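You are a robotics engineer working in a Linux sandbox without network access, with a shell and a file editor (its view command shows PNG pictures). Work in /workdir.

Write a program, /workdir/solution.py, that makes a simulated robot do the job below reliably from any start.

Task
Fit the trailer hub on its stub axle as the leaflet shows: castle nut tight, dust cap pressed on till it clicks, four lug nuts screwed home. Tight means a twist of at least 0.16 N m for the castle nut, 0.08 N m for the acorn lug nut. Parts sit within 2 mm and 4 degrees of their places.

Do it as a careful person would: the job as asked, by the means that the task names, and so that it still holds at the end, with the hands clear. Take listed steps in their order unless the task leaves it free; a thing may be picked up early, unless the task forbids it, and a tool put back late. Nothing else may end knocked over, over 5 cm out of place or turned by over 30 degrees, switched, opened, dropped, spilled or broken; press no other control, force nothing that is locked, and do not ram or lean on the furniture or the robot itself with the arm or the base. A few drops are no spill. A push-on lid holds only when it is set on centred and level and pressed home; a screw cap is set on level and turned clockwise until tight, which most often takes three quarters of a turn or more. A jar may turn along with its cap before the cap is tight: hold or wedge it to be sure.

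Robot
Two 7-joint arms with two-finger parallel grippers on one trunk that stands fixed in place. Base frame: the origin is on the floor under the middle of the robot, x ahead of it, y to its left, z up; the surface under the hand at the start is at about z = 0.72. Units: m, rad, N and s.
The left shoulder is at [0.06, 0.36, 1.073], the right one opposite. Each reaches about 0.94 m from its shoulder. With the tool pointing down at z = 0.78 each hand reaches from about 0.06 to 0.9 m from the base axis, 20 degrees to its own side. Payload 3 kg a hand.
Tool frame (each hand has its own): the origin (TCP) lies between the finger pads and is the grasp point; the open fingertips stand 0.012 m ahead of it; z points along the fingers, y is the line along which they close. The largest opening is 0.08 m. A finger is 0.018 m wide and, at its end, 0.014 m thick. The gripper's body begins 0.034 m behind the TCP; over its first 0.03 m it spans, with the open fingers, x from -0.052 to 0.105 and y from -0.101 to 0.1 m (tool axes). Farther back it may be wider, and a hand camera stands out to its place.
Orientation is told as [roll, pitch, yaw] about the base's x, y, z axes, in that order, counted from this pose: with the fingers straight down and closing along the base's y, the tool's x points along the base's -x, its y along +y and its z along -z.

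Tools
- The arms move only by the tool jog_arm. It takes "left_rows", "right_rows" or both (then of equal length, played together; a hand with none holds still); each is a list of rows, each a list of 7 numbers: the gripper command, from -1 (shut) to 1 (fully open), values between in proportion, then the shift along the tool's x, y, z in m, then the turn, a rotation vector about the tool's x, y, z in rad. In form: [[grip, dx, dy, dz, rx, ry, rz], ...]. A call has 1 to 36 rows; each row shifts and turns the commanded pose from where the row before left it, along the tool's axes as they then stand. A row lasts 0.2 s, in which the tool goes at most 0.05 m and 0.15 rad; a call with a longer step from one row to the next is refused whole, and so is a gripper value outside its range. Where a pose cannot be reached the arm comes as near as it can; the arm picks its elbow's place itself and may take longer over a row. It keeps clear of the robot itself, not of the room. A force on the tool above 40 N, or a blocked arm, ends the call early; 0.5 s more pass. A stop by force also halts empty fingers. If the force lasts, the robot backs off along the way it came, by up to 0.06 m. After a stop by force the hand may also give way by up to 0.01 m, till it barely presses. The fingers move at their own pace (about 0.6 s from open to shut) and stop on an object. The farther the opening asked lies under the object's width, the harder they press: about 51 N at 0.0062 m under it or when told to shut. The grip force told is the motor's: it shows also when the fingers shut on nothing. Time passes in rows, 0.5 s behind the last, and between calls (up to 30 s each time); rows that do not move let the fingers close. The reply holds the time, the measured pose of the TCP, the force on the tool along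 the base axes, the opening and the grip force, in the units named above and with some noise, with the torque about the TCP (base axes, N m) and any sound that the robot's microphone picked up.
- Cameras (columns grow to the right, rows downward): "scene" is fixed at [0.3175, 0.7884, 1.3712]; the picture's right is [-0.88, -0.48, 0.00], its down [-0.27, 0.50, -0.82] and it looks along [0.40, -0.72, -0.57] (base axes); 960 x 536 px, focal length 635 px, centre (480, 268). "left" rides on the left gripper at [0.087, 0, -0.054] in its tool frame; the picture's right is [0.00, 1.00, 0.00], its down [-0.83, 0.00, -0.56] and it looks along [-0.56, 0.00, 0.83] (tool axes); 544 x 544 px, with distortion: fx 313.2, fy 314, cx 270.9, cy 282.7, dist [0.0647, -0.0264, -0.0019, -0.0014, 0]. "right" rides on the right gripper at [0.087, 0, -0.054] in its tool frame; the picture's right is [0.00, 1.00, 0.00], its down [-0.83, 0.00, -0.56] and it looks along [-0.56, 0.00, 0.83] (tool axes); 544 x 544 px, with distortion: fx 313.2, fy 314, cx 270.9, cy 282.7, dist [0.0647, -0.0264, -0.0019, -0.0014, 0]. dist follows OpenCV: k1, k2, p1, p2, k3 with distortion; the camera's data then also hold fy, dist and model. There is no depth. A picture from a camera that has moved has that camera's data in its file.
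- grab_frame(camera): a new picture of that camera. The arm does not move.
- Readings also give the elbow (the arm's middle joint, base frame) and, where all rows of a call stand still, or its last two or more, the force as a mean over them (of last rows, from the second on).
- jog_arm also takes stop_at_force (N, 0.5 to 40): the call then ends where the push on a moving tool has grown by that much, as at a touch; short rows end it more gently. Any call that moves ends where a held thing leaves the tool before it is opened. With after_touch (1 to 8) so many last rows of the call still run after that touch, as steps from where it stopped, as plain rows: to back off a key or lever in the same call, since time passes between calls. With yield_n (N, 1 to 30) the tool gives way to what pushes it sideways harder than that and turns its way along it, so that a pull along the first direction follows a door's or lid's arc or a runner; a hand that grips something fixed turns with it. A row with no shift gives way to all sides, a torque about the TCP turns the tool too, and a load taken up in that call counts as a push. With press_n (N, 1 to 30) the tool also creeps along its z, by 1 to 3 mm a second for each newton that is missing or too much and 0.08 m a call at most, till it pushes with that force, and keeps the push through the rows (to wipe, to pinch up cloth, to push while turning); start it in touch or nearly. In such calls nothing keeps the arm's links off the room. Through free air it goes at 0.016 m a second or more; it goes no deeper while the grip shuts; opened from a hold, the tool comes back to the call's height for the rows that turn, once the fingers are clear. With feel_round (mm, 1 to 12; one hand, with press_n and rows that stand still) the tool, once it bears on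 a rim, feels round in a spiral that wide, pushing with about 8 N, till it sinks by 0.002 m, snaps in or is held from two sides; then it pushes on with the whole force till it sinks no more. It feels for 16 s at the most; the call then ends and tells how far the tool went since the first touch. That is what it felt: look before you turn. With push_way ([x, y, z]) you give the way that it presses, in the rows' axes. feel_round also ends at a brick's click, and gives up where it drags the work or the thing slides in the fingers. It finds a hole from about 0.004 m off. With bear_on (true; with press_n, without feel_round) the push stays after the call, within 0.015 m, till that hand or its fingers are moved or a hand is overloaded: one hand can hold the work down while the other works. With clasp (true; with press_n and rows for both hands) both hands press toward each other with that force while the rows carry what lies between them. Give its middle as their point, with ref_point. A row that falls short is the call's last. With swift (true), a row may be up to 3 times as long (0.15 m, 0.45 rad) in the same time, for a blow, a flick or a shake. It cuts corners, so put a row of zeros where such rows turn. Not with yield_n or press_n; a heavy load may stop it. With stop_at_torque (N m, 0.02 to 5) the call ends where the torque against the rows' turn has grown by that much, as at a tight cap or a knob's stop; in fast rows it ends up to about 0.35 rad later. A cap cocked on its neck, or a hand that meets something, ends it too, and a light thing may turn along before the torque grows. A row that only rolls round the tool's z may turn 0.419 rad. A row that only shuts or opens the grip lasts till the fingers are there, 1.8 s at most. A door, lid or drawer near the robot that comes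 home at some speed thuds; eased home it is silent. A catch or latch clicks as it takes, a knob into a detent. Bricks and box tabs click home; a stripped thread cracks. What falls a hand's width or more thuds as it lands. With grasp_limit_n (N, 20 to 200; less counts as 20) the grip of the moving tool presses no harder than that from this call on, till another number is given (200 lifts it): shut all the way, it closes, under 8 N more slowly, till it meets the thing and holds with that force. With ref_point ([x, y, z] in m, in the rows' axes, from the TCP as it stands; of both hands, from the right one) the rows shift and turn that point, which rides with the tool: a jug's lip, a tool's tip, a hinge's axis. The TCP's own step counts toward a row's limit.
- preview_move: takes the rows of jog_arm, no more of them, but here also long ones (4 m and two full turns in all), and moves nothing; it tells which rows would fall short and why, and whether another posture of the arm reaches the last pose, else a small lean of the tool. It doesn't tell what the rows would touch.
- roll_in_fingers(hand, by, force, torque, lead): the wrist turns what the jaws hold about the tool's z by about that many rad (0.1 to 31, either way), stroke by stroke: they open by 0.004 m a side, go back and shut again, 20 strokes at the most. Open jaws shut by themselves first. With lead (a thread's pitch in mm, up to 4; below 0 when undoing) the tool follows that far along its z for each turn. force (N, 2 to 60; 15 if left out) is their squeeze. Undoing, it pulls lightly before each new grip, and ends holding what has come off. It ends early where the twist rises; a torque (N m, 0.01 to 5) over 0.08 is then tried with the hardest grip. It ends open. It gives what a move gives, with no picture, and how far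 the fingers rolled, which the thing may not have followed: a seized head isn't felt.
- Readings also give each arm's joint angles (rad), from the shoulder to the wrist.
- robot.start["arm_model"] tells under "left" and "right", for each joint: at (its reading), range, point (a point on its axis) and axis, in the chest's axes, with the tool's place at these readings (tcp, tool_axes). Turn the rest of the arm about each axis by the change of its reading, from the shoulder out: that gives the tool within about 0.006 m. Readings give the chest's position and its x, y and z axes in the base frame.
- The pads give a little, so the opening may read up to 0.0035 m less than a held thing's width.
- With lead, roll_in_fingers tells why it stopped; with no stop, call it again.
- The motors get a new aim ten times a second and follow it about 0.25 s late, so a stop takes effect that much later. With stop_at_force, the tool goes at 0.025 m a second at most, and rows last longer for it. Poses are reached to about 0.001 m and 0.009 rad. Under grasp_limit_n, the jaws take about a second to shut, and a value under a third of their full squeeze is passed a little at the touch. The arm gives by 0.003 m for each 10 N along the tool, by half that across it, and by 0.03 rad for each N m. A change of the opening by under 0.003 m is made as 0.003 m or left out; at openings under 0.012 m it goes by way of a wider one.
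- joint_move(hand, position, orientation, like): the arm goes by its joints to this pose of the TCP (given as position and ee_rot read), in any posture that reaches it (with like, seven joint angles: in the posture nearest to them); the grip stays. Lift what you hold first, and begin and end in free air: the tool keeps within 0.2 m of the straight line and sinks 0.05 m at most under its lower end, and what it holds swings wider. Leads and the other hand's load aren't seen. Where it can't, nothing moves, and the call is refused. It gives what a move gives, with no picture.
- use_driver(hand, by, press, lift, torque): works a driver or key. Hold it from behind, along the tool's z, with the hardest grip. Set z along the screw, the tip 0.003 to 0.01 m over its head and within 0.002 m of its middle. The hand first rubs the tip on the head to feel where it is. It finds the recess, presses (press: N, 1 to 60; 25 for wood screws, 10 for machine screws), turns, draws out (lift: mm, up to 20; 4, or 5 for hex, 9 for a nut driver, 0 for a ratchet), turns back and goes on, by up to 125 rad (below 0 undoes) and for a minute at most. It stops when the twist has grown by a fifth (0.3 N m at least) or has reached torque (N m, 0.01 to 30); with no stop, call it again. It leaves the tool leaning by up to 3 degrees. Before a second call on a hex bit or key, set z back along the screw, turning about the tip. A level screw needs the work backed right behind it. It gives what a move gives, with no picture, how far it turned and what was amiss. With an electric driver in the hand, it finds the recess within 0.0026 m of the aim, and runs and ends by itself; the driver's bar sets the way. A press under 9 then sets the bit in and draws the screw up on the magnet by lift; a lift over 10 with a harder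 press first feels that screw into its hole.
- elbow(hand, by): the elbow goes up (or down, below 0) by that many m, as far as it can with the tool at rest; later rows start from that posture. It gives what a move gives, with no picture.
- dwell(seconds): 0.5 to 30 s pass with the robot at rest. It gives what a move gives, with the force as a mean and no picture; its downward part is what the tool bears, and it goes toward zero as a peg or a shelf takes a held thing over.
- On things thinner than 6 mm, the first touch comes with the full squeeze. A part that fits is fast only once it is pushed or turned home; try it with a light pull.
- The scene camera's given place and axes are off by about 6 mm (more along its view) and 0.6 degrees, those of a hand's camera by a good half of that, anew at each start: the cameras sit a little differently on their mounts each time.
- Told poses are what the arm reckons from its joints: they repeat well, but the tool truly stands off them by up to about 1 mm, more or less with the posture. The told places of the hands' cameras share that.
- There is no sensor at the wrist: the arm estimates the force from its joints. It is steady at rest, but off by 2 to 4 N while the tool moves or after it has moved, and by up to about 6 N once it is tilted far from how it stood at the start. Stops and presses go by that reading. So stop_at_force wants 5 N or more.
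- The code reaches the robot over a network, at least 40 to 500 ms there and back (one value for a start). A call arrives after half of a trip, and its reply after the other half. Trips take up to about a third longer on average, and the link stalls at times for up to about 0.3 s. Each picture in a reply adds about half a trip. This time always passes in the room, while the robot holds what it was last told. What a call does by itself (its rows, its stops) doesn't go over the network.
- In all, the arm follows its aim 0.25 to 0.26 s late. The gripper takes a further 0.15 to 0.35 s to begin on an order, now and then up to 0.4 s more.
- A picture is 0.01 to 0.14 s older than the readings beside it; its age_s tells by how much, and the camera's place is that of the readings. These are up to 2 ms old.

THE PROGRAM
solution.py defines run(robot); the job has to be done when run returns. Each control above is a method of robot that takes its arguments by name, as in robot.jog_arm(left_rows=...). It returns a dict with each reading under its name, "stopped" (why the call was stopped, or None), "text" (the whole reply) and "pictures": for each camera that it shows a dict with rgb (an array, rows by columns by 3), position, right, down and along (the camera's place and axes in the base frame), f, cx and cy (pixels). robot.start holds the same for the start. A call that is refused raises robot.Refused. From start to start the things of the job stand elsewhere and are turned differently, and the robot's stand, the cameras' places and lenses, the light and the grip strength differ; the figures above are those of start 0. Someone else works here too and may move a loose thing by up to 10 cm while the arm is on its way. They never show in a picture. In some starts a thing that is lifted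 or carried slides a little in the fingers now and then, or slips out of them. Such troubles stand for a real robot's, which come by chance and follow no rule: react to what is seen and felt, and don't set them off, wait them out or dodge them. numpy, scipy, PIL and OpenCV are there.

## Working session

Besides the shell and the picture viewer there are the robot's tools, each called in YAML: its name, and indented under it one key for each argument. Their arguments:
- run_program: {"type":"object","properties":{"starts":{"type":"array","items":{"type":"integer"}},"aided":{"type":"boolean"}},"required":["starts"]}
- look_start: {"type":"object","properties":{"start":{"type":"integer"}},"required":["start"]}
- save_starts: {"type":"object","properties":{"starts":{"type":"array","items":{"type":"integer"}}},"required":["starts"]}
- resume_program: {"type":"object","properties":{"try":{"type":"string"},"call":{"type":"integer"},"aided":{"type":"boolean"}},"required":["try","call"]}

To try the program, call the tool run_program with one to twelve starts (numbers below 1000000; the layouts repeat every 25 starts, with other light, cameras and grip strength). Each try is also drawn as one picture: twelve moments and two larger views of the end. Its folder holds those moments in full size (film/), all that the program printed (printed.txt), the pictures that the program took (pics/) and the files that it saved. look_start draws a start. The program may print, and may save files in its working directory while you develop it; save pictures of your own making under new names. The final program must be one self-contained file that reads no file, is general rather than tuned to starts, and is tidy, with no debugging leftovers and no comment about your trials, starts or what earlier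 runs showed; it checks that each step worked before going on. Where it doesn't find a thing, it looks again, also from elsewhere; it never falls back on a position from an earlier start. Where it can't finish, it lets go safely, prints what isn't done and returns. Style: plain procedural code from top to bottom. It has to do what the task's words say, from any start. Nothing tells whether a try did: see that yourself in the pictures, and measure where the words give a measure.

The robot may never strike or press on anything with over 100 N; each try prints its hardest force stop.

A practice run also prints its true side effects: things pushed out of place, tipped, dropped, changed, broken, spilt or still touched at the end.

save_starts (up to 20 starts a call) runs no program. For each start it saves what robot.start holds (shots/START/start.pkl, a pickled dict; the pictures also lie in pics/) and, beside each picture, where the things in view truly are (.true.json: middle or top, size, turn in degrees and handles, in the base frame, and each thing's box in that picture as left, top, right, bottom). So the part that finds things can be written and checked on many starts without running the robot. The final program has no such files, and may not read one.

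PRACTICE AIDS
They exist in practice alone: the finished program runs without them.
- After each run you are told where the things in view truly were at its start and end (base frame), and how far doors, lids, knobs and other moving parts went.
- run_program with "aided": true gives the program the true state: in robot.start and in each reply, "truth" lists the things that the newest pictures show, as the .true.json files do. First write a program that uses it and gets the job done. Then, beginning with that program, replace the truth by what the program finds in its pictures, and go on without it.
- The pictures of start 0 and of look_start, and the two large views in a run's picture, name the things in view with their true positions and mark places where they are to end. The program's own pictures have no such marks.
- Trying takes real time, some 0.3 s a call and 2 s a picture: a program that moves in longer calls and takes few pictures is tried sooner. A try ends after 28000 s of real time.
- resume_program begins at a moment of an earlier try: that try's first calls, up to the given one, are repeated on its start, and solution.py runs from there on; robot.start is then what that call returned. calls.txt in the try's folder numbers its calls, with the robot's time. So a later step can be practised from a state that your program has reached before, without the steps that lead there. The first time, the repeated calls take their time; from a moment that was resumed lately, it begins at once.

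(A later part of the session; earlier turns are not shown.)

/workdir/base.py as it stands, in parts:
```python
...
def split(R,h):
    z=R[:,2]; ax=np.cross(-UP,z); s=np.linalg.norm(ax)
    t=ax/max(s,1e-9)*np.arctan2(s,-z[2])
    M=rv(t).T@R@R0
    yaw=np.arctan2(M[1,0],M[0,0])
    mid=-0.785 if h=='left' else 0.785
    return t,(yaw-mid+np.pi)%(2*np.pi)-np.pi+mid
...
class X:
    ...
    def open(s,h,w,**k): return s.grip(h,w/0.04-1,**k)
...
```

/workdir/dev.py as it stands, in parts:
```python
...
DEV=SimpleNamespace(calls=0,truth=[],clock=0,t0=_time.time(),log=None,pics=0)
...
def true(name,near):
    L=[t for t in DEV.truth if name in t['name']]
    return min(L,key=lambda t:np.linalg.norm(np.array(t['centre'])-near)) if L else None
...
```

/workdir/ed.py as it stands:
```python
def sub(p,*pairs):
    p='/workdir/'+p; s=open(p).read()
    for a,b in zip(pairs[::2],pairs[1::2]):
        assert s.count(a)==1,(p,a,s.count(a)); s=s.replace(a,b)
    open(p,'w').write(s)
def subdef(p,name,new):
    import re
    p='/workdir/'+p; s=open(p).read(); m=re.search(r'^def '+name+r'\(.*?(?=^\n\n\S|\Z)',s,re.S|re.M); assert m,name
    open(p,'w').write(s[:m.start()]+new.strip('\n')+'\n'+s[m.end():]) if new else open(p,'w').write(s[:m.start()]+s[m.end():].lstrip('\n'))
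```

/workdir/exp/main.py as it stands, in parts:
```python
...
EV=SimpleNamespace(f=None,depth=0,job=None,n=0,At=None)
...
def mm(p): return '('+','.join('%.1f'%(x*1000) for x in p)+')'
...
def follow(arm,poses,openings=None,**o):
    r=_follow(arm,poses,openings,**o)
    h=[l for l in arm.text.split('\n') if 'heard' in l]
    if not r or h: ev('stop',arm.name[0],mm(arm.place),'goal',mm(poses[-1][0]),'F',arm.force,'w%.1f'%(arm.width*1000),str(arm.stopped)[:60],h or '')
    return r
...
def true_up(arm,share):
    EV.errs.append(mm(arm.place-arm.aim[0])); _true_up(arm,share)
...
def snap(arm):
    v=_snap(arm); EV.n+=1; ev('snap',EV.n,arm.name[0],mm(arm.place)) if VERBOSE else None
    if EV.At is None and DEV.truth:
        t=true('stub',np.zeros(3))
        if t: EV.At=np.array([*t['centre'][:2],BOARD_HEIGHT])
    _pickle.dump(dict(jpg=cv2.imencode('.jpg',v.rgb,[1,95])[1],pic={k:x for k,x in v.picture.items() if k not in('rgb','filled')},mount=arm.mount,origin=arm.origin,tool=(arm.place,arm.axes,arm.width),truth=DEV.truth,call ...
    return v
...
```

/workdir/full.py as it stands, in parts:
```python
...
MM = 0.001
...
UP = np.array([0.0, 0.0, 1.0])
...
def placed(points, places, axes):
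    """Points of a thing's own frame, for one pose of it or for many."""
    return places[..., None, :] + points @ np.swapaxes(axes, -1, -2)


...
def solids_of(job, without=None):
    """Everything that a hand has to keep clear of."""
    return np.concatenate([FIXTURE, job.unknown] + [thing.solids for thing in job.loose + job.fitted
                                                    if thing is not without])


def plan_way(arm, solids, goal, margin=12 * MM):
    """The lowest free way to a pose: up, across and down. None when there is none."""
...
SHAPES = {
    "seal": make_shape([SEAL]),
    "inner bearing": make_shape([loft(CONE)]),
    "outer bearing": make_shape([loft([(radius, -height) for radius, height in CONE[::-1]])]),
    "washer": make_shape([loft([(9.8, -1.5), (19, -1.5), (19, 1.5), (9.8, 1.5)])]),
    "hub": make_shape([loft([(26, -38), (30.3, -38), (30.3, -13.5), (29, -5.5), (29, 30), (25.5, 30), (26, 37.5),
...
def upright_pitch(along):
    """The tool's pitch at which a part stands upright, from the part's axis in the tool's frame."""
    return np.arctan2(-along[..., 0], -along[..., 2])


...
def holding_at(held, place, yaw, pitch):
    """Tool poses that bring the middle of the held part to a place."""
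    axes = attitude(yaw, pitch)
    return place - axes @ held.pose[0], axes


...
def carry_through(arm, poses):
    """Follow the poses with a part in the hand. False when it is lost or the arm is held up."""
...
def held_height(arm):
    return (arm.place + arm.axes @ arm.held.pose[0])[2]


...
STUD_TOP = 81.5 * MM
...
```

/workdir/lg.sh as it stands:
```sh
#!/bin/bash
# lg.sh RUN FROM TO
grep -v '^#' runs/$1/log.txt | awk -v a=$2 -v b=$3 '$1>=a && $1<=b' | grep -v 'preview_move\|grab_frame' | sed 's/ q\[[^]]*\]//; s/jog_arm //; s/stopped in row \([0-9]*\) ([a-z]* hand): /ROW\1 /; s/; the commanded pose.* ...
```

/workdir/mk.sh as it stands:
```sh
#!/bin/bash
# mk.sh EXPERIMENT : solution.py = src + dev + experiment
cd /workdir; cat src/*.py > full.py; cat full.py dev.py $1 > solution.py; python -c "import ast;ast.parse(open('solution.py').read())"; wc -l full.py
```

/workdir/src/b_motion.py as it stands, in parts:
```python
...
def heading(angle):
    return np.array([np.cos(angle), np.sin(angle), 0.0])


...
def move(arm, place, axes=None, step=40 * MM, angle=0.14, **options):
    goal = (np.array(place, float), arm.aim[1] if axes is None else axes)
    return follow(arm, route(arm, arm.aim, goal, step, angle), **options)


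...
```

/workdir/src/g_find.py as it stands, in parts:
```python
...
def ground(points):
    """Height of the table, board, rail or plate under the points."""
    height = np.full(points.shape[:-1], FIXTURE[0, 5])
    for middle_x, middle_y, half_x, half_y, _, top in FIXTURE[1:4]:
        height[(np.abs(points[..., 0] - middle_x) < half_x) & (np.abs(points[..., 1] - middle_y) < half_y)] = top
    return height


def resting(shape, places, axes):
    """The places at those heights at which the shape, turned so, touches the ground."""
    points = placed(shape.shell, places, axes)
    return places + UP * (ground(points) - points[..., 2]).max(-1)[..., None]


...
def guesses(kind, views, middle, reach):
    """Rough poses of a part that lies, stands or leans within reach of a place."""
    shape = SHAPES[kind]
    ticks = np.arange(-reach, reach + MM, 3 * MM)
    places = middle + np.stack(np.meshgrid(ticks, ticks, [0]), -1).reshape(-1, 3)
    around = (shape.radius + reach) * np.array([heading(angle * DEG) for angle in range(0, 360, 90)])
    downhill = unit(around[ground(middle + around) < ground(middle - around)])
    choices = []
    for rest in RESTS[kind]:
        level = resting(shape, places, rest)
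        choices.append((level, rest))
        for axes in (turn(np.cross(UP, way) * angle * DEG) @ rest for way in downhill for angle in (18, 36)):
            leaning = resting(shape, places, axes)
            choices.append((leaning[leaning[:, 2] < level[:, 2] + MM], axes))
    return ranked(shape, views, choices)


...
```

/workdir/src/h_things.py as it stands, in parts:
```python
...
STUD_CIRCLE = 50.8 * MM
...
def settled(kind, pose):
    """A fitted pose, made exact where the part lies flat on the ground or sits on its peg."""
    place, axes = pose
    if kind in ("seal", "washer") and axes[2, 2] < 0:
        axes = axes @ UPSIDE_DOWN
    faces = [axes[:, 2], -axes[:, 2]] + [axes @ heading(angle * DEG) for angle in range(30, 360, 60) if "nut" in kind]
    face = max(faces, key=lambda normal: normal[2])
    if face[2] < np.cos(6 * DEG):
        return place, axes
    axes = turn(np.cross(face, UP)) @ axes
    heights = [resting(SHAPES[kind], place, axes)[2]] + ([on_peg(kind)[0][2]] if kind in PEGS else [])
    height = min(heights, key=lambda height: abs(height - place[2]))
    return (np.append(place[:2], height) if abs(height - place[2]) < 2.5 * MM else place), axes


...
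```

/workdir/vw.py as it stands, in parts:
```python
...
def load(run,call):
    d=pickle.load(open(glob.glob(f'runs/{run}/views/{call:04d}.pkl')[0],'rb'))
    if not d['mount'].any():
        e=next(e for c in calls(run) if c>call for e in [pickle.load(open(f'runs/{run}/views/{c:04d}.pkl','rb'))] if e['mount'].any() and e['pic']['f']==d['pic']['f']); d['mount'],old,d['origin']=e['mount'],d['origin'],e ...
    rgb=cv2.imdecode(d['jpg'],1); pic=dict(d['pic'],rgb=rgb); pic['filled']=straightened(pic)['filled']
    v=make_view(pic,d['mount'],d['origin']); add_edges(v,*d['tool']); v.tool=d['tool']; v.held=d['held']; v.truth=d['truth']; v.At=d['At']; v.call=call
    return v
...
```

```bash
cd /workdir; grep -v '^#' runs/018_start9/log.txt | awk '$1>=483 && $1<=500' | sed 's/ F\[[^]]*\] T\[[^]]*\]//' | cut -c1-520; grep -v '^#' runs/018_start9/log.txt | awk '($1>=676 && $1<=679) || $1>=785' | sed 's/ F\[[^]]*\] T\[[^]]*\]//' | cut -c1-620; python - <<'EOF'
import pickle
s=pickle.load(open('/workdir/shots/9/start.pkl','rb'))
print(s['arm_model']['left']); print([l for l in s['text'].split('\n') if 'allow' in l])
EOF
```

```text
483 789.9 jog_arm l n=5 {'stop_at_force': 7} p[0.6317, -0.0497, 0.7493] r[0.002, 0.906, 2.812] w0.04 g0.1 q[-2.0, -1.133, 2.646, 1.861, 0.246, -0.538, -2.642]  
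484 791.6 jog_arm l n=1 {'grasp_limit_n': 40} p[0.6318, -0.0496, 0.749] r[0.002, 0.906, 2.812] w0.0234 g36.4 q[-2.0, -1.134, 2.646, 1.861, 0.246, -0.538, -2.642]  
485 793.3 jog_arm l n=5  p[0.6316, -0.0498, 0.7889] r[0.002, 0.904, 2.812] w0.0234 g36.5 q[-1.927, -1.056, 2.539, 1.941, 0.119, -0.504, -2.506]  
486 799.2 jog_arm l n=28  p[0.7219, 0.06, 0.8735] r[0.065, -0.669, -0.869] w0.0234 g35.9 q[-2.704, -0.934, 2.848, 1.258, -2.079, -0.576, 1.817]  ['left hand out of reach, approached as far as the arm can: row 26 (row 26: joint 3, 6 at its end (1 is at the shoulder); short by 0.003 m and 0.052 rad)']
487 preview_move  left hand would fall short: row 7, 8, 9, 10, 11, 12, 13, 14 (row 7: joint 5, 6 at its end (1 is at the shoulder); short by 0.011 m and 0.209 rad; another posture of the arm reaches the last pose)
488 preview_move  left hand would fall short: row 6, 7, 8, 9, 10, 11, 12, 13, 14 (row 6: joint 5, 6 at its end (1 is at the shoulder); short by 0.005 m and 0.105 rad; another posture of the arm reaches the last pose)
489 preview_move  left hand would fall short: row 7, 8, 9, 10, 11, 12, 13, 14 (row 7: joint 5, 6 at its end (1 is at the shoulder); short by 0.005 m and 0.105 rad; another posture of the arm reaches the last pose)
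490 preview_move  left hand would fall short: row 6, 7, 8, 9, 10, 11, 12, 13, 14 (row 6: joint 5, 6 at its end (1 is at the shoulder); short by 0.009 m and 0.175 rad; another posture of the arm reaches the last pose)
491 preview_move  every row is in reach
492 805.7 jog_arm l n=25  p[0.63, 0.0696, 0.8407] r[0.005, 0.906, -2.787] w0.0023 g0.1 q[-1.655, -1.354, 1.904, 1.538, -2.487, -0.476, 0.86] stopped in row 23 (left hand): the held thing left the tool; the commanded pose is now the measured one ['heard: thud']
493 807.0 jog_arm l n=1  p[0.6298, 0.0698, 0.8408] r[0.004, 0.906, -2.787] w0.0301 g0.1 q[-1.655, -1.356, 1.902, 1.536, -2.487, -0.478, 0.86]  
494 808.3 jog_arm l n=3  p[0.6297, 0.07, 0.88] r[0.002, 0.906, -2.789] w0.0301 g0.0 q[-1.639, -1.292, 1.862, 1.56, -2.496, -0.51, 0.808]  
495 preview_move  left hand would fall short: row 2, 3, 4 (row 2: joint 5, 6 at its end (1 is at the shoulder); short by 0.019 m and 0.227 rad; another posture of the arm reaches the last pose)
496 preview_move  left hand would fall short: row 2, 3 (row 2: joint 5, 6 at its end (1 is at the shoulder); short by 0.011 m and 0.244 rad; another posture of the arm reaches the last pose)
497 preview_move  left hand would fall short: row 2 (row 2: joint 5, 6 at its end (1 is at the shoulder); short by 0.013 m and 0.227 rad; another posture of the arm reaches the last pose)
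498 preview_move  left hand would fall short: row 2, 3, 4, 5 (row 2: joint 5, 6 at its end (1 is at the shoulder); short by 0.01 m and 0.14 rad; another posture of the arm reaches the last pose)
499 preview_move  left hand would fall short: row 2, 3, 4, 5 (row 2: joint 5, 6 at its end (1 is at the shoulder); short by 0.003 m and 0.07 rad; another posture of the arm reaches the last pose)
500 preview_move  left hand would fall short: row 3, 4, 5 (row 3: joint 5, 6 at its end (1 is at the shoulder); short by 0.007 m and 0.157 rad; another posture of the arm reaches the last pose)
676 preview_move  every row is in reach
677 851.3 jog_arm l n=5  p[0.6876, 0.0701, 0.9004] r[0.009, 0.522, 2.768] w0.0797 g0.0 q[-2.546, -0.827, 2.85, 1.255, -2.803, -0.576, -0.162]  ['left hand out of reach, approached as far as the arm can: row 4 (row 4: joint 3, 5, 6 at its end (1 is at the shoulder); short by 0.008 m and 0.035 rad)']
678 preview_move  left hand would fall short: row 2, 3, 4, 5 (row 2: joint 3, 5, 6 at its end (1 is at the shoulder); short by 0.012 m and 0.209 rad; another posture of the arm reaches the last pose)
679 preview_move  left hand would fall short: row 2, 3, 4, 5 (row 2: joint 3, 5, 6 at its end (1 is at the shoulder); short by 0.009 m and 0.175 rad; another posture of the arm reaches the last pose)
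785 preview_move  left hand would fall short: row 1, 2, 3, 4, 5, 6, 7, 8, 9, 10, 11, 12, 13, 14, 15, 16, 17 (row 1: joint 3, 5, 6 at its end (1 is at the shoulder); short by 0.034 m and 0.0 rad; another posture of the arm reaches the last pose)
786 873.1 jog_arm l n=3  p[0.6859, 0.0715, 0.9175] r[0.004, 0.538, 2.765] w0.0797 g0.0 q[-2.531, -0.787, 2.831, 1.286, -2.796, -0.572, -0.171]  ['left hand out of reach, approached as far as the arm can: row 1 (row 1: joint 3, 5, 6 at its end (1 is at the shoulder); short by 0.011 m and 0.017 rad)']
787 874.4 jog_arm l n=29  p[0.665, 0.1085, 0.9285] r[0.162, 0.473, 3.106] w0.0797 g0.0 q[-2.578, -0.675, 2.859, 1.44, -2.815, -0.565, 0.079]  ['left hand out of reach, approached as far as the arm can: row 3 (row 3: joint 3, 6 at its end (1 is at the shoulder); short by 0.009 m and 0.07 rad)']
{'at': [0.26896, -0.037, 0.09233, 1.99474, 0.00314, 1.18316, 0.35954], 'range': [[-2.86234, 2.86234], [-1.72788, 1.72788], [-2.86234, 2.86234], [0.10472, 3.03687], [-2.86234, 2.86234], [-0.57596, 3.12414], [-3.64774, 2.07694]], 'point': [[0.06, 0.36, 0.0], [0.06, 0.36, 0.0], [0.0487, 0.3631, 0.3158], [0.1258, 0.334, 0.3188], [0.4877, 0.1975, 0.2503], [0.4877, 0.1975, 0.2503], [0.5701, 0.1665, 0.1433]], 'axis': [[0.0, 0.0, -1.0], [0.2658, 0.964, 0.0], [0.0357, -0.0099, -0.9993], [0.3534, 0.9355, 0.0034], [-0.8667, 0.3261, 0.3775], [0.3523, 0.9359, 0.0005], [-0.0006, -0.0003, 1.0]], 'slides': [False, False, False, False, False, False, False], 'tcp': [0.5702, 0.1666, 0.0433], 'tool_axes': [[-1.0, 0.0005, -0.0006], [0.0005, 1.0, 0.0003], [0.0006, 0.0003, -1.0]]}
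[]
```

```bash
cd /workdir; cat > t23.py <<'EOF'
import re,glob,sys,numpy as np
np.set_printoptions(precision=1,suppress=True,linewidth=200)
for f in sorted(glob.glob('runs/018_*/log.txt')):
    for h in 'lr':
        Q=[];C=[]
        for l in open(f):
            m=re.match(r'(\d+) \S+ jog_arm '+h+r'.* q\[([^]]*)\]',l)
            if m: Q.append([float(x) for x in m[2].split(',')]); C.append(int(m[1]))
        Q=np.array(Q)
        print(f[9:-8],h,'min',Q.min(0),'max',Q.max(0),'last',Q[-1],'n|q3|>2:',(abs(Q[:,2])>2).sum(),'/',len(Q), 'first',[c for c,q in zip(C,Q) if abs(q[2])>2][:1])
EOF
python t23.py; for s in 1 11 13 22; do grep -v '^#' runs/018_start$s/log.txt | grep swift | head -1 | sed 's/ F\[[^]]*\] T\[[^]]*\]//' | cut -c1-220; done; grep -v '^#' runs/018_start9/log.txt | grep 'jog_arm l' | sed 's/ F\[[^]]*\] T\[[^]]*\]//; s/ w0.*q/ q/; s/{.*}//; s/jog_arm l//' | awk '$1<100' | cut -c1-140
```

```text
start1 l min [-2.4 -1.5 -0.4  0.8 -1.2  0.5 -3.4] max [0.8 1.4 2.6 2.5 2.  1.8 1.4] last [-1.7 -1.4  2.   1.5  1.3  0.7  0.2] n|q3|>2: 97 / 281 first [285]
start1 r min [-0.8 -0.4 -0.4  1.  -1.1  0.4 -2.8] max [0.7 1.1 0.8 2.5 0.3 1.4 1.5] last [-0.3 -0.4 -0.   2.5 -0.   1.  -0.3] n|q3|>2: 0 / 89 first []
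start11 l min [-2.5 -1.5 -0.3  0.9 -1.2  0.4 -3.3] max [0.8 1.3 2.5 2.5 2.1 1.5 1.5] last [-1.9 -1.   2.2  1.8  1.6  0.7 -1.4] n|q3|>2: 131 / 276 first [305]
start11 r min [-0.2 -0.6 -0.9  1.  -0.7  0.3 -2.8] max [1.2 1.1 0.6 2.5 0.7 1.6 1.5] last [ 0.7 -0.6 -0.9  2.5 -0.6  1.1  0.1] n|q3|>2: 0 / 69 first []
start13 l min [-2.3 -1.6 -0.4  0.7 -2.   0.2 -3.5] max [0.8 1.5 2.5 2.5 2.1 1.6 1.7] last [-1.8 -1.3  1.9  1.8  1.9  0.8 -0.9] n|q3|>2: 63 / 316 first [445]
start13 r min [-2.3 -1.4  0.2  0.8 -1.1  0.6 -3. ] max [0.5 1.3 2.5 2.5 1.2 1.4 1.1] last [-0.6 -0.4  0.3  2.5  0.1  1.  -0.4] n|q3|>2: 12 / 67 first [443]
start22 l min [-2.5 -1.6 -0.3  0.8 -1.1  0.5 -3.2] max [0.6 1.3 2.5 2.5 2.  1.5 2. ] last [-2.  -1.3  2.   1.7  1.8  0.8 -0.9] n|q3|>2: 60 / 358 first [433]
start22 r min [-2.4 -1.3 -0.3  0.7 -1.1  0.4 -3.2] max [0.7 1.4 2.5 2.5 1.1 1.3 0.9] last [-1.6 -0.9  1.1  2.5  0.8  1.3 -0.9] n|q3|>2: 14 / 40 first [622]
start3 l min [-2.2 -0.4 -0.6  0.8 -2.4  0.1 -2.6] max [0.9 1.6 2.  2.5 0.3 1.5 1.8] last [-0.2  0.9  0.4  1.7 -1.   0.2  0.7] n|q3|>2: 1 / 317 first [571]
start3 r min [-2.5 -1.3  0.2  0.8 -1.4  0.7 -2.9] max [0.5 1.3 2.5 2.5 1.  1.5 1.1] last [-1.5 -0.7  1.   2.5  0.7  1.2 -0.9] n|q3|>2: 14 / 52 first [56]
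start5 l min [-2.4 -1.6 -0.3  1.  -1.7 -0.1 -3.1] max [0.7 1.5 2.5 2.5 2.  1.4 1.9] last [-2.2 -0.9  2.3  1.9  1.9  0.8 -1.9] n|q3|>2: 84 / 363 first [591]
start5 r min [-2.5 -1.2 -0.2  0.6 -1.4  0.6 -3.1] max [0.7 1.5 2.5 2.5 1.  1.2 1. ] last [-1.4 -0.7  0.9  2.5  0.6  1.2 -0.8] n|q3|>2: 12 / 58 first [487]
start7 l min [-2.3 -0.4 -0.4  1.  -1.7 -0.2 -2.8] max [0.7 1.5 2.1 2.5 0.3 1.7 1.7] last [-0.   0.7  0.2  1.9 -0.9  0.1  0.8] n|q3|>2: 1 / 342 first [591]
start7 r min [-2.3 -0.4 -0.1  0.9 -1.2  0.5 -2.7] max [0.6 1.3 2.1 2.5 0.3 1.3 1. ] last [-2.3  0.8  2.1  2.5 -0.7  1.2  0.2] n|q3|>2: 1 / 51 first [622]
start9 l min [-2.7 -1.4 -0.3  0.8 -2.8 -0.6 -3.4] max [0.8 1.4 2.9 2.5 1.2 1.5 1.8] last [-2.6 -0.7  2.9  1.4 -2.8 -0.6  0.1] n|q3|>2: 54 / 211 first [372]
start9 r min [-0.6 -0.5 -0.6  1.  -0.9  0.5 -2.8] max [0.7 1.  0.6 2.5 0.3 1.2 1.5] last [-0.6 -0.4  0.3  2.5  0.1  1.  -0.5] n|q3|>2: 0 / 55 first []
653 1150.6 jog_arm l n=30 {'swift': True, 'grasp_limit_n': 200} p[0.7273, 0.0585, 0.8233] r[-0.005, -0.527, -0.27] w0.0295 g0.0 q[-1.82, -1.213, 2.119, 1.667, 1.602, 0.572, -0.698]  
539 995.2 jog_arm l n=30 {'swift': True, 'grasp_limit_n': 200} p[0.7271, 0.057, 0.8233] r[-0.004, -0.524, -0.241] w0.0288 g0.1 q[-1.836, -1.189, 2.152, 1.663, 1.541, 0.534, -0.641]  
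552 811.8 jog_arm l n=30 {'swift': True, 'grasp_limit_n': 200} p[0.7289, 0.1573, 0.8232] r[-0.002, -0.522, -0.274] w0.0285 g0.0 q[-1.826, -1.267, 1.998, 1.808, 1.819, 0.726, -0.944]  
703 1209.5 jog_arm l n=30 {'swift': True, 'grasp_limit_n': 200} p[0.7758, 0.2062, 0.8225] r[0.0, -0.525, -0.241] w0.0293 g0.0 q[-1.998, -1.293, 2.016, 1.676, 1.778, 0.738, -0.937]  
2 3.0  n=11  p[0.4496, 0.4995, 1.0502] r[0.0, 0.0, 0.0] q[-0.023, -0.4, -0.307, 2.525, -0.14, 1.004, -0.232]  
24 35.0  n=17  p[0.6948, 0.0188, 0.9403] r[0.0, -0.002, 0.0] q[0.412, 0.667, 0.106, 1.44, -0.077, 1.038, 0.534]  
27 38.8  n=13  p[0.7775, 0.0895, 0.9397] r[0.0, -0.002, -1.745] q[0.141, 0.887, 0.358, 1.107, -0.293, 1.196, -1.262]  
30 43.2  n=16  p[0.7854, 0.0125, 0.9512] r[0.0, 0.262, 2.787] q[0.065, 0.913, 0.6, 1.201, -0.607, 0.927, -2.773]  
33 48.6  n=20  p[0.708, 0.119, 0.9154] r[0.002, -0.262, -1.044] q[0.023, 0.552, 0.34, 1.81, 0.002, 0.611, -0.745]  
36 53.0  n=16  p[0.678, -0.0537, 0.9145] r[0.005, -0.262, 0.702] q[0.796, 0.761, -0.211, 1.386, -0.136, 0.956, 1.424]  
39 56.6  n=8  p[0.7542, -0.0, 0.9523] r[-0.003, 0.262, 1.047] q[0.438, 0.962, -0.04, 0.897, 0.304, 1.319, 1.381]  
42 63.1  n=18  p[0.4506, 0.5001, 1.0501] r[0.0, -0.003, -0.002] q[-0.089, -0.391, -0.244, 2.525, -0.11, 0.995, -0.258]  
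70 99.9  n=14  p[0.5782, 0.1468, 0.8931] r[0.004, 0.0, -0.002] q[0.229, 0.298, 0.161, 2.182, -0.08, 0.668, 0.445]  
73 103.7  n=13  p[0.6477, 0.2058, 0.8931] r[0.0, -0.002, -1.75] q[-0.112, 0.438, 0.384, 1.995, -0.234, 0.749, -1.339]  
76 105.9  n=5  p[0.6581, 0.3889, 0.8925] r[0.0, -0.004, -1.749] q[-0.361, 0.408, 0.321, 2.032, -0.185, 0.73, -1.676]  
79 109.9  n=13  p[0.5884, 0.3308, 0.8928] r[0.002, 0.004, 0.007] q[-0.051, 0.223, 0.105, 2.293, -0.04, 0.63, 0.091]  
82 112.3  n=6  p[0.79, 0.2812, 0.8924] r[0.002, 0.007, 0.002] q[0.04, 0.782, 0.093, 1.365, -0.077, 1.004, 0.148]  
85 116.3  n=13  p[0.8322, 0.3789, 0.8721] r[-0.002, -0.264, -1.396] q[-0.347, 0.995, 0.431, 1.147, -0.11, 1.03, -1.445]  
89 148.6  n=9  p[0.6606, 0.185, 0.8168] r[0.0, -0.005, -1.395] q[-0.045, 0.634, 0.339, 1.911, -0.323, 0.649, -0.904]  
92 152.5  n=13  p[0.661, 0.1854, 0.8165] r[0.002, -0.002, 0.353] q[0.284, 0.599, -0.002, 1.92, -0.003, 0.621, 0.639]  
95 158.7  n=25  p[0.661, 0.1848, 0.8172] r[-0.004, 0.0, 3.138] q[-0.335, 0.74, 0.654, 1.881, -0.653, 0.747, -2.452]  
98 164.2  n=19  p[0.6604, 0.1855, 0.7859] r[0.0, -0.002, -0.752] q[0.08, 0.677, 0.202, 1.902, -0.23, 0.583, -0.319]  
```

```bash
cd /workdir; f(){ grep -v '^#' runs/$1/log.txt | grep "jog_arm $2" | sed 's/ F\[[^]]*\] T\[[^]]*\]//; s/ w0.*q/ q/; s/{.*}//; s/jog_arm .//' | awk -v c=$3 '$1<=c+3' | tail -5 | cut -c1-140; echo; }; f 018_start9 l 372; f 018_start1 l 285; f 018_start11 l 305; f 018_start3 r 56;  f 018_start7 r 622; f 018_start7 l 591
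```

```text
341 562.8  n=6  p[0.7486, 0.0056, 0.9358] r[0.002, -0.262, 0.69] q[0.234, 0.878, 0.459, 1.185, -0.667, 1.129, 1.506]  
344 566.8  n=14  p[0.7482, 0.0338, 0.933] r[0.003, -0.26, -0.703] q[-0.185, 0.89, 0.827, 1.463, -0.728, 0.841, 0.096]  
348 573.0  n=18  p[0.4506, 0.5011, 1.0542] r[-0.003, -0.003, -0.007] q[-1.147, -0.524, 0.747, 2.503, 0.403, 1.073, -0.679]  
372 615.0  n=21  p[0.6214, -0.0507, 0.836] r[-0.002, -0.002, -0.009] q[-1.81, -1.025, 2.231, 1.543, 0.902, 1.035, 0.161]  
375 619.0  n=14  p[0.63, -0.0448, 0.8343] r[0.003, -0.001, -1.749] q[-1.993, -0.895, 2.48, 1.55, 0.644, 0.922, -1.48]  

275 456.8  n=1  p[0.7652, 0.0216, 0.8532] r[-0.003, -0.002, 0.003] q[0.091, 1.161, 0.681, 0.976, -0.667, 1.192, 0.689]  
276 458.4  n=4  p[0.765, 0.0216, 0.9023] r[-0.003, -0.002, 0.003] q[0.089, 1.091, 0.691, 0.97, -0.634, 1.258, 0.677]  
278 460.3  n=3  p[0.7391, 0.0214, 0.9114] r[0.003, -0.264, 0.0] q[-0.024, 0.85, 0.674, 1.456, -0.82, 0.864, 0.922]  
281 464.2  n=10  p[0.7525, 0.0433, 0.9126] r[0.002, -0.262, -1.05] q[-0.271, 1.014, 0.948, 1.421, -0.78, 0.894, -0.284]  
285 471.2  n=18  p[0.4471, 0.4997, 1.0488] r[-0.005, -0.007, 0.0] q[-2.389, 0.747, 2.143, 2.498, -0.656, 1.187, 0.18]  

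295 504.8  n=1  p[0.7645, 0.0194, 0.8559] r[0.003, -0.002, 0.005] q[0.103, 1.155, 0.668, 0.969, -0.66, 1.199, 0.689]  
296 506.4  n=4  p[0.7644, 0.0193, 0.9022] r[0.003, -0.002, 0.005] q[0.101, 1.091, 0.679, 0.963, -0.628, 1.264, 0.679]  
298 512.4  n=23  p[0.7368, -0.0044, 0.9126] r[0.004, 0.524, -2.438] q[0.122, 0.953, 0.723, 1.286, -1.203, 1.206, -1.314]  
301 516.6  n=12  p[0.7686, 0.0415, 0.9178] r[0.0, -0.26, -1.744] q[-0.173, 1.138, 0.974, 1.115, -0.653, 1.169, -1.115]  
305 524.0  n=19  p[0.4488, 0.4992, 1.0513] r[0.003, -0.003, 0.007] q[-2.471, 0.661, 2.211, 2.499, -0.574, 1.143, 0.124]  

44 67.4  n=13  p[0.632, -0.2199, 0.8922] r[-0.002, 0.0, 0.002] q[-0.459, 0.48, 0.723, 2.056, -0.459, 0.768, 0.545]  
47 71.3  n=13  p[0.7014, -0.2789, 0.8925] r[0.004, 0.004, 1.742] q[-0.674, 0.773, 0.932, 1.787, -0.745, 0.981, -1.173]  
50 74.8  n=10  p[0.8554, -0.2117, 0.9011] r[-0.002, 0.524, 2.44] q[-0.169, 1.03, 0.688, 1.19, -1.229, 1.03, -1.621]  
53 79.2  n=16  p[0.8272, -0.3162, 0.8726] r[-0.002, -0.262, 1.044] q[-0.567, 1.094, 0.878, 1.304, -0.661, 0.927, -0.75]  
56 83.8  n=16  p[0.4503, -0.5001, 1.0503] r[-0.004, -0.002, 0.0] q[-2.505, 0.627, 2.236, 2.499, -0.541, 1.122, 0.089]  

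617 957.1  n=4  p[0.6314, 0.0304, 0.7729] r[0.0, -0.26, 1.396] q[-0.19, 1.121, 0.857, 1.669, -0.953, 0.642, -0.353]  
618 959.7  n=10  p[0.6317, 0.0307, 0.7476] r[-0.002, -0.26, 1.396] q[-0.161, 1.161, 0.82, 1.639, -0.969, 0.614, -0.351]  
619 961.1  n=1  p[0.6319, 0.0305, 0.7477] r[-0.002, -0.26, 1.396] q[-0.161, 1.161, 0.82, 1.639, -0.969, 0.613, -0.353]  
620 962.3  n=3  p[0.6315, 0.0312, 0.7877] r[-0.002, -0.26, 1.396] q[-0.194, 1.087, 0.867, 1.682, -0.925, 0.653, -0.36]  
622 968.5  n=22  p[0.4513, -0.499, 1.0502] r[-0.003, 0.0, 0.002] q[-2.325, 0.778, 2.107, 2.477, -0.7, 1.227, 0.216]  

580 909.3  n=4  p[0.7144, 0.172, 0.8493] r[-0.002, -0.524, -0.782] q[-0.756, 1.094, 1.035, 1.883, -1.306, 0.44, 0.178]  
582 911.1  n=6  p[0.728, 0.1584, 0.8811] r[0.0, -0.005, -0.697] q[-0.483, 1.04, 1.063, 1.532, -0.967, 1.154, 0.082]  
585 914.1  n=11  p[0.7426, 0.1781, 0.9138] r[0.002, 0.002, -2.098] q[-0.555, 1.129, 1.227, 1.466, -1.08, 1.307, -1.332]  
588 917.0  n=11  p[0.6956, 0.1435, 0.8716] r[0.0, 0.529, -2.789] q[-0.583, 0.962, 1.115, 1.899, -1.676, 1.002, -1.428]  
591 924.2  n=29  p[0.4505, 0.4998, 1.0514] r[0.0, 0.002, 0.002] q[-2.258, 0.866, 2.068, 2.464, -0.77, 1.292, 0.274]  
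```

```bash
cd /workdir; cat > t24.py <<'EOF'
import re,glob,sys,numpy as np
from collections import defaultdict
D=defaultdict(list)
for f in sorted(glob.glob(f'runs/{sys.argv[1]}_*/ev.txt')):
    for l in open(f):
        m=re.match(r'(\d+) .*see_held (.*) True was \((.*?)\) up(\S+) fit \((.*?)\) up(\S+) sh (.*) sc(\S+) w(\S+) +TRUE in hand \((.*?)\) t(\d+)',l)
        if m:
            v=lambda s:np.array([float(x) for x in s.split(',')])
            t=v(m[10]); a=v(m[3])-t; b=v(m[5])-t
            D[m[2]].append('%3s:%-4s was %4.1f %4.1f fit %4.1f %4.1f ty %4.1f up %s/%s t%s sh%.2f'%(f.split('start')[1][:-7],m[1],a[0],a[2],b[0],b[2],t[1],m[4],m[6],m[11],max(map(float,m[7].split()))))
for k in sys.argv[2:]:
    print(k); L=D[k]
    for i in range(0,len(L),2): print('  |  '.join(x.ljust(66) for x in L[i:i+2]))
EOF
python t24.py 018 'castle nut' 'lug nut' 'dust cap' washer; grep -h "steer" runs/018_*/ev.txt | wc -l
```

```text
castle nut
  1:380  was  0.3  0.0 fit  0.5 -1.3 ty  1.3 up 0/1 t0 sh0.31       |   11:344  was  1.4 -0.6 fit  2.9 -1.6 ty  0.3 up -0/-0 t0 sh0.35   
 13:376  was  0.3 -3.7 fit  0.1  0.4 ty  0.0 up 0/6 t6 sh0.29       |   13:378  was  0.5 -0.2 fit  0.0  0.0 ty -0.0 up 7/6 t0 sh0.29     
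 22:448  was -0.2  0.2 fit  2.0 -0.8 ty -0.1 up 0/-0 t0 sh0.34      |   22:450  was  2.3 -0.9 fit  1.9 -1.1 ty  0.1 up -0/-0 t0 sh0.34   
  3:305  was -0.7 -0.1 fit  0.4 -0.7 ty -0.1 up 0/0 t0 sh0.29       |    5:372  was -0.1 -0.7 fit  1.6 -0.2 ty  0.1 up -0/0 t0 sh0.32    
  7:313  was  0.0 -0.4 fit  0.7  0.0 ty -0.3 up 0/0 t0 sh0.28       |    9:305  was  0.4 -0.2 fit  1.1 -0.6 ty -0.2 up -0/0 t0 sh0.28    
lug nut
  1:631  was -0.6  0.6 fit -0.1 -0.8 ty -0.3 up 45/44 t0 sh0.33     |   11:511  was -1.9 -0.2 fit -2.8  1.7 ty  0.3 up 45/47 t3 sh0.35   
 13:530  was -1.0 -1.5 fit  1.6 -3.3 ty -0.1 up 45/43 t0 sh0.28     |   13:659  was  0.2 -0.1 fit  1.5 -3.0 ty -0.2 up 45/44 t1 sh0.29   
 22:681  was -0.9  0.5 fit -0.1  0.2 ty -0.6 up 45/43 t0 sh0.33     |    3:437  was  0.5  0.4 fit -2.0  0.5 ty -0.5 up 45/42 t1 sh0.32   
  3:439  was -1.5  0.6 fit -1.1 -0.2 ty -0.2 up 42/43 t3 sh0.30     |    3:610  was  0.1  0.5 fit -0.3 -1.3 ty  0.0 up 45/42 t0 sh0.32   
  5:504  was  1.3  1.5 fit  1.4 -0.4 ty -0.3 up 45/44 t0 sh0.30     |    5:643  was -1.9  2.3 fit -1.1  0.2 ty  0.3 up 45/43 t0 sh0.33   
  5:645  was -3.1  0.9 fit -2.1  0.4 ty  0.9 up 40/44 t5 sh0.33     |    7:483  was -0.4 -0.3 fit  0.0 -1.2 ty  0.8 up 45/43 t1 sh0.31   
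  7:639  was  0.5  0.2 fit  1.2 -1.0 ty  0.3 up 45/43 t0 sh0.32   
dust cap
  1:550  was  0.0  1.0 fit -0.2 -1.4 ty  0.8 up -0/-0 t0 sh0.37     |    1:552  was -1.5 -2.0 fit -0.9 -1.7 ty -0.5 up -0/-0 t1 sh0.34   
 11:403  was  0.5  0.1 fit  0.8 -1.3 ty  0.4 up -0/-0 t0 sh0.38     |   13:460  was  0.1  0.4 fit  0.4 -1.8 ty -0.8 up -0/-0 t1 sh0.27   
 13:462  was  0.3 -2.4 fit  0.4 -2.4 ty  0.3 up -0/-0 t1 sh0.27     |   22:573  was -0.5 -0.2 fit  0.7 -0.8 ty -0.2 up -0/-0 t0 sh0.34   
  3:368  was -0.1 -1.1 fit -0.2 -0.4 ty  0.0 up 0/-0 t0 sh0.36      |    5:435  was  0.0 -0.4 fit  0.2 -0.6 ty  0.2 up 0/-0 t0 sh0.38    
  7:418  was  0.1  0.0 fit  0.2 -1.3 ty -0.4 up 0/-0 t0 sh0.27      |    9:418  was  0.6  0.9 fit  0.6 -0.4 ty -0.2 up 0/-0 t1 sh0.30    
washer
  1:324  was  0.0 -0.8 fit -0.3 -1.4 ty  0.8 up -0/0 t0 sh0.34      |   11:288  was  0.2 -0.8 fit  0.7  0.1 ty  0.3 up -0/-1 t0 sh0.34   
 13:299  was  0.1 -0.1 fit  1.4 -0.4 ty -0.0 up -0/0 t0 sh0.28      |   22:392  was -0.4 -0.4 fit  1.2 -0.3 ty -0.1 up -0/0 t0 sh0.33    
  3:273  was -0.2  0.8 fit -0.1 -0.1 ty  1.0 up -0/-0 t0 sh0.32     |    5:316  was  0.5 -0.1 fit  0.6  0.5 ty -0.1 up 0/-1 t0 sh0.32    
  7:236  was  0.4 -0.3 fit  0.9 -0.4 ty  0.6 up 0/-0 t0 sh0.31      |    9:273  was -0.3 -1.0 fit  0.8 -0.8 ty  0.0 up -0/0 t1 sh0.38    
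67
```

```bash
cd /workdir; python - <<'EOF'
from ed import *
sub('src/g_find.py','''def resting(shape, places, axes):
    """The places at those heights at which the shape, turned so, touches the ground."""
    points = placed(shape.shell, places, axes)
''','''def resting(points, places, axes):
    """The places at those heights at which a thing with these points, turned so, touches the ground."""
    points = placed(points, places, axes)
''','level = resting(shape, places, rest)','level = resting(shape.shell, places, rest)','leaning = resting(shape, places, axes)','leaning = resting(shape.shell, places, axes)')
sub('src/h_things.py','resting(SHAPES[kind], place, axes)','resting(SHAPES[kind].hull, place, axes)')
EOF
cp exp/main.py exp/cur.py; cat >> exp/cur.py <<'EOF'
RESUME='/workdir/runs/018_start22/ck_%d.pkl'%CK
def set_nut_on_stud(job, arm, angle):
    stud, rim, yaw = STUD_CIRCLE * heading(angle), STUD_TOP + SHAPES["lug nut"].foot, angle - np.pi
    pose=arm.held.pose
    goal=holding_at(arm.held, stud + (rim + 5 * MM) * UP, yaw, upright_pitch(pose[1][:, 2]))
    carry_through(arm,plan_way(arm,solids_of(job),goal,4*MM))
    R,T=heading(angle),heading(angle+np.pi/2)
    def state():
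        snap(arm); n=true('acorn',arm.place+EV.At); h=true('alloy',arm.place+EV.At)
        return f"hand{mm((np.array(n['centre'])-EV.At-arm.place)@arm.axes-pose[0])} t{n['tilt']} hub{h['yaw']}"
    print('angle',np.degrees(angle),state())
    def tap(r,t):
        p=goal[0]+(r*R+t*T)*MM
        move(arm,p,goal[1]); true_up(arm,0.6); move(arm,p-2*MM*UP,goal[1]); true_up(arm,0.6)
        move(arm,p-11*MM*UP,goal[1],step=1.5*MM,stop_at_force=5)
        d=(arm.place-goal[0])*1000; s=f"[{r},{t}] at {d@R:.1f},{d@T:.1f} z{held_height(arm)*1000:.1f} F{arm.force@R:.0f},{arm.force@T:.0f},{arm.force[2]:.0f}"
        z=held_height(arm)
        move(arm,np.append(arm.aim[0][:2],goal[0][2]),goal[1],step=10*MM); print(s,state()); return z
    ok=[r for r in (0,0.75,-0.75,1.5,-1.5,2.25,-2.25,3,-3) if tap(r,0)<rim-3*MM]
    c=np.mean(ok) if ok else 0
    for t in (0.75,-0.75,1.5,-1.5,2.25,-2.25): tap(c,t)
    for r,t in ((3,0),(-3,0),(0,2.5),(-2.5,-2)):
        p=goal[0]+((c+r)*R+t*T)*MM
        move(arm,p,goal[1]); move(arm,p-3*MM*UP,goal[1])
        follow(arm,[arm.aim]*2,press_n=5,feel_round=5,push_way=(-UP@arm.aim[1]).tolist()); arm.aim=(arm.place,arm.axes)
        d=(arm.place-goal[0])*1000; print('feel',r,t,f"at {d@R:.1f},{d@T:.1f} z{held_height(arm)*1000:.1f}",DEV.clock,[l for l in arm.text.split('\n') if not l.startswith(('left_','right_','clock','chest','stops so'))])
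        move(arm,np.append(arm.aim[0][:2],goal[0][2]),goal[1],step=10*MM); print('   ',state())
    raise RuntimeError('end')
EOF
CK=$(grep 'CHECKPOINT lugs' runs/018_start22/ev.txt | cut -d' ' -f1); echo $CK; sed -i "s/%CK/%$CK/" exp/cur.py; ./mk.sh exp/cur.py
```

```text
592
1492 full.py
```

resume_program:
  try: "018_start22"
  call: 592
  aided: true

```text
start 22: the program ran to its end; ended at 991 s after 10 calls; force stops 0; side effects: none; picture: runs/023_start22/film.png
truly, at the start (base frame, m): grease seal middle [0.71, 0.335, 0.743], turned -90.0 degrees; taper bearing middle [0.71, 0.415, 0.747], turned -90.0 degrees; taper bearing middle [0.71, 0.005, 0.747], turned -90.0 degrees; alloy trailer hub middle [0.688, 0.51, 0.77], turned -8.0 degrees; spindle washer middle [0.71, -0.075, 0.741], turned -90.0 degrees; castle nut middle [0.863, -0.113, 0.739], turned 40.0 degrees; dust cap middle [0.648, -0.126, 0.75], turned 91.0 degrees; acorn lug nut middle [0.761, -0.071, 0.742], turned -23.0 degrees; acorn lug nut middle [0.749, -0.212, 0.731], turned 110.0 degrees; acorn lug nut middle [0.667, -0.061, 0.742], turned 103.0 degrees; acorn lug nut middle [0.817, -0.058, 0.742], turned -76.0 degrees
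truly, at the end (base frame, m): grease seal middle [0.817, 0.152, 0.765], turned -76.0 degrees; taper bearing middle [0.816, 0.152, 0.776], turned -164.0 degrees; taper bearing middle [0.709, 0.004, 0.747], turned -91.0 degrees; alloy trailer hub middle [0.817, 0.267, 0.77], turned -58.0 degrees; spindle washer middle [0.71, -0.075, 0.741], turned -90.0 degrees; castle nut middle [0.681, 0.08, 0.739], turned 80.0 degrees; dust cap middle [0.648, -0.126, 0.75], turned 91.0 degrees; acorn lug nut middle [0.761, -0.071, 0.742], turned -23.0 degrees; acorn lug nut middle [0.749, -0.212, 0.731], turned 110.0 degrees; acorn lug nut middle [0.667, -0.061, 0.742], turned 103.0 degrees; acorn lug nut middle [0.817, -0.058, 0.742], turned -76.0 degrees; stub axle middle [0.817, 0.152, 0.795], turned -90.0 degrees; trailer hub board middle [0.805, 0.17, 0.734], turned -90.0 degrees; trailer hub leaflet middle [1.13, 0.222, 0.853], turned -89.0 degrees
NOT DONE ['lug nut', 'lug nut', 'lug nut', 'lug nut']
calls 10 clock 990.7 real 720
```

```bash
cd /workdir; for s in 1 3 5 7 11 13 22; do echo -n "$s: "; grep -c 'would fall short' runs/018_start$s/log.txt; grep 'would fall short' runs/018_start$s/log.txt | cut -c1-200 | head -5; done; echo; for s in 1 3 5 7 9 11 13 22; do grep -h "< set_down  = True" -B3 runs/018_start$s/ev.txt | grep "stop" | sed 's/stopped in row.*//' | cut -c1-130; done | head -30; grep -h "< lower_onto" runs/018_*/ev.txt | awk '{print $7,$8,$9,$NF}' | sort | uniq -c | sort -rn | head -5
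```

```text
1: 0
3: 0
5: 0
7: 0
11: 0
13: 0
22: 0

508 908s         stop r (-135.5,-69.7,22.3) goal (-135.0,-70.1,21.6) F [ 0.8  0.1 -0.2] w57.6 
366 602s         stop r (-135.4,-71.3,22.3) goal (-135.3,-70.4,21.7) F [-0.3  0.4  1.7] w57.2 
490 898s       stop r (-135.1,-50.0,16.1) goal (-135.0,-50.0,14.3) F [0.4 0.7 0.5] w27.2 
439 641s         stop r (-135.7,-70.4,21.3) goal (-135.4,-70.6,20.4) F [0.4 0.5 1.8] w56.1 
     10 0.0955 0.0815 # True
      8 0.1500 0.0670 # True
      8 0.1335 0.1255 # True
      8 0.1260 0.1160 # True
      4 0.1190 0.1105 # True
```

```bash
cd /workdir; for s in 1 3 5 7 9 11 13 22; do awk '/> press_on_cap/{f=1} /< press_on_cap/{f=0} f' runs/018_start$s/ev.txt | grep "stop" | sed 's/stopped in row.*hand): //; s/the force on.*line/touch/; s/  */ /g' | cut -c1-130 | tr '\n' '|'; echo; done; c=$(grep '< press_on_cap' runs/018_start7/ev.txt | cut -d' ' -f1); ./lg.sh 018_start7 $((c-9)) $c 200; grep -n "w52.8" runs/018_*/ev.txt | cut -c1-200
```

```text
557 988s stop l (-0.2,0.4,128.0) goal (-0.6,0.0,120.8) F [2.2 2.1 1. ] w57.3 the force on the tool changed |563 996s stop l (0.7,0.0,123.8) goal (0.5,0.0,120.8) F [ 2. -0.2 3.9] w57.3 the force on the tool changed |568 1008s stop l (0.8,0.1,147.7) goal (0.0,0.0,132.7) F [0.2 2.4 4.3] w0.0 the force on the tool changed ['heard: snap']|
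379 641s stop l (0.1,-0.2,147.5) goal (0.0,0.0,132.7) F [-8. 3.4 21.2] w0.0 None ['heard: snap']|
446 732s stop l (0.8,0.3,147.8) goal (0.0,0.0,132.7) F [0.7 1.4 0.6] w0.0 the force on the tool changed ['heard: snap']|
429 621s stop l (0.2,-0.1,147.4) goal (0.0,0.0,132.7) F [ 2.5 -1. 2.2] w0.0 the force on the tool changed ['heard: snap']|
386 636s stop l (-116.1,-60.1,164.0) goal (0.3,0.0,163.4) F [-1.3 -4. 0. ] w43.6 the held thing left the tool; ['heard: thud']|429 707s stop l (0.4,-0.4,147.0) goal (0.0,0.0,132.7) F [-6.5 0.3 21.7] w0.2 None ['heard: snap']|
414 768s stop l (0.5,-0.4,147.8) goal (0.0,0.0,132.7) F [-0.2 -0.4 1.5] w0.0 the force on the tool changed ['heard: snap']|
467 682s stop l (-0.0,0.0,124.2) goal (-0.5,0.0,120.7) F [0.3 2.4 0.2] w57.7 the force on the tool changed |472 693s stop l (0.6,-0.3,148.4) goal (0.0,0.0,132.7) F [0.3 2.6 3.2] w0.0 the force on the tool changed ['heard: snap']|
584 991s stop l (0.1,0.2,147.6) goal (0.0,0.0,132.7) F [-0.3 2. 3.2] w0.0 the force on the tool changed ['heard: snap']|
421 607.4 l n=2 {'force': 6} p[0.7649,0.1193,0.8758] r[0.0,0.0,-0.007] F[0.8,0.2,-0.1] T[-0.22,-0.02,-0.06] w0.0566 g17.5  
422 608.4 l n=2 {'force': 6} p[0.7651,0.121,0.8639] r[0.0,0.0,0.003] F[1.0,-0.7,-0.4] T[0.02,0.11,0.11] w0.0566 g16.8  
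423 609.9 l n=5 {'force': 6} p[0.7653,0.1203,0.8557] r[0.0,0.0,0.003] F[1.0,-0.2,0.4] T[-0.14,0.08,0.03] w0.0566 g17.7  
424 610.7 l n=1 {'force': 6} p[0.7655,0.1203,0.8556] r[0.0,-0.002,0.003] F[0.5,0.1,3.5] T[-0.14,0.08,0.03] w0.0566 g16.6  
425 611.8 l n=1  p[0.7653,0.1201,0.8534] r[0.0,-0.002,0.003] F[1.2,0.8,0.3] T[-0.26,0.06,0.04] w0.0665 g0.1  
426 613.0 l n=3  p[0.7653,0.1199,0.8932] r[0.0,-0.002,0.003] F[1.4,-0.4,-0.6] T[-0.25,0.04,0.19] w0.0665 g0.0  
427 617.2 l n=1 {'lim': 20} p[0.7652,0.1201,0.8931] r[0.0,0.0,0.003] F[1.1,-0.8,-0.3] T[-0.21,0.0,0.19] w0.0 g14.3  
428 617.9 l n=1  p[0.765,0.1202,0.8895] r[0.0,0.0,0.003] F[0.6,0.3,0.3] T[-0.31,-0.06,0.34] w0.0 g15.0  
429 621.4 l n=13 {'force': 25} p[0.7661,0.12,0.8794] r[0.0,-0.002,0.003] F[2.5,-1.0,2.2] T[-0.05,0.06,0.18] w0.0 g14.3 ROW13 touch
430 622.5 l n=3  p[0.7658,0.1206,0.9193] r[0.0,0.0,0.003] F[0.9,-2.1,-1.2] T[0.13,-0.09,-0.09] w0.0 g14.7  
runs/018_start1/ev.txt:145:320 535s         stop l (-134.1,-69.6,12.6) goal (-134.1,-69.0,11.3) F [-1.   1.5  2.7] w52.8 stopped in row 5 (left hand): the force on the tool changed  
```

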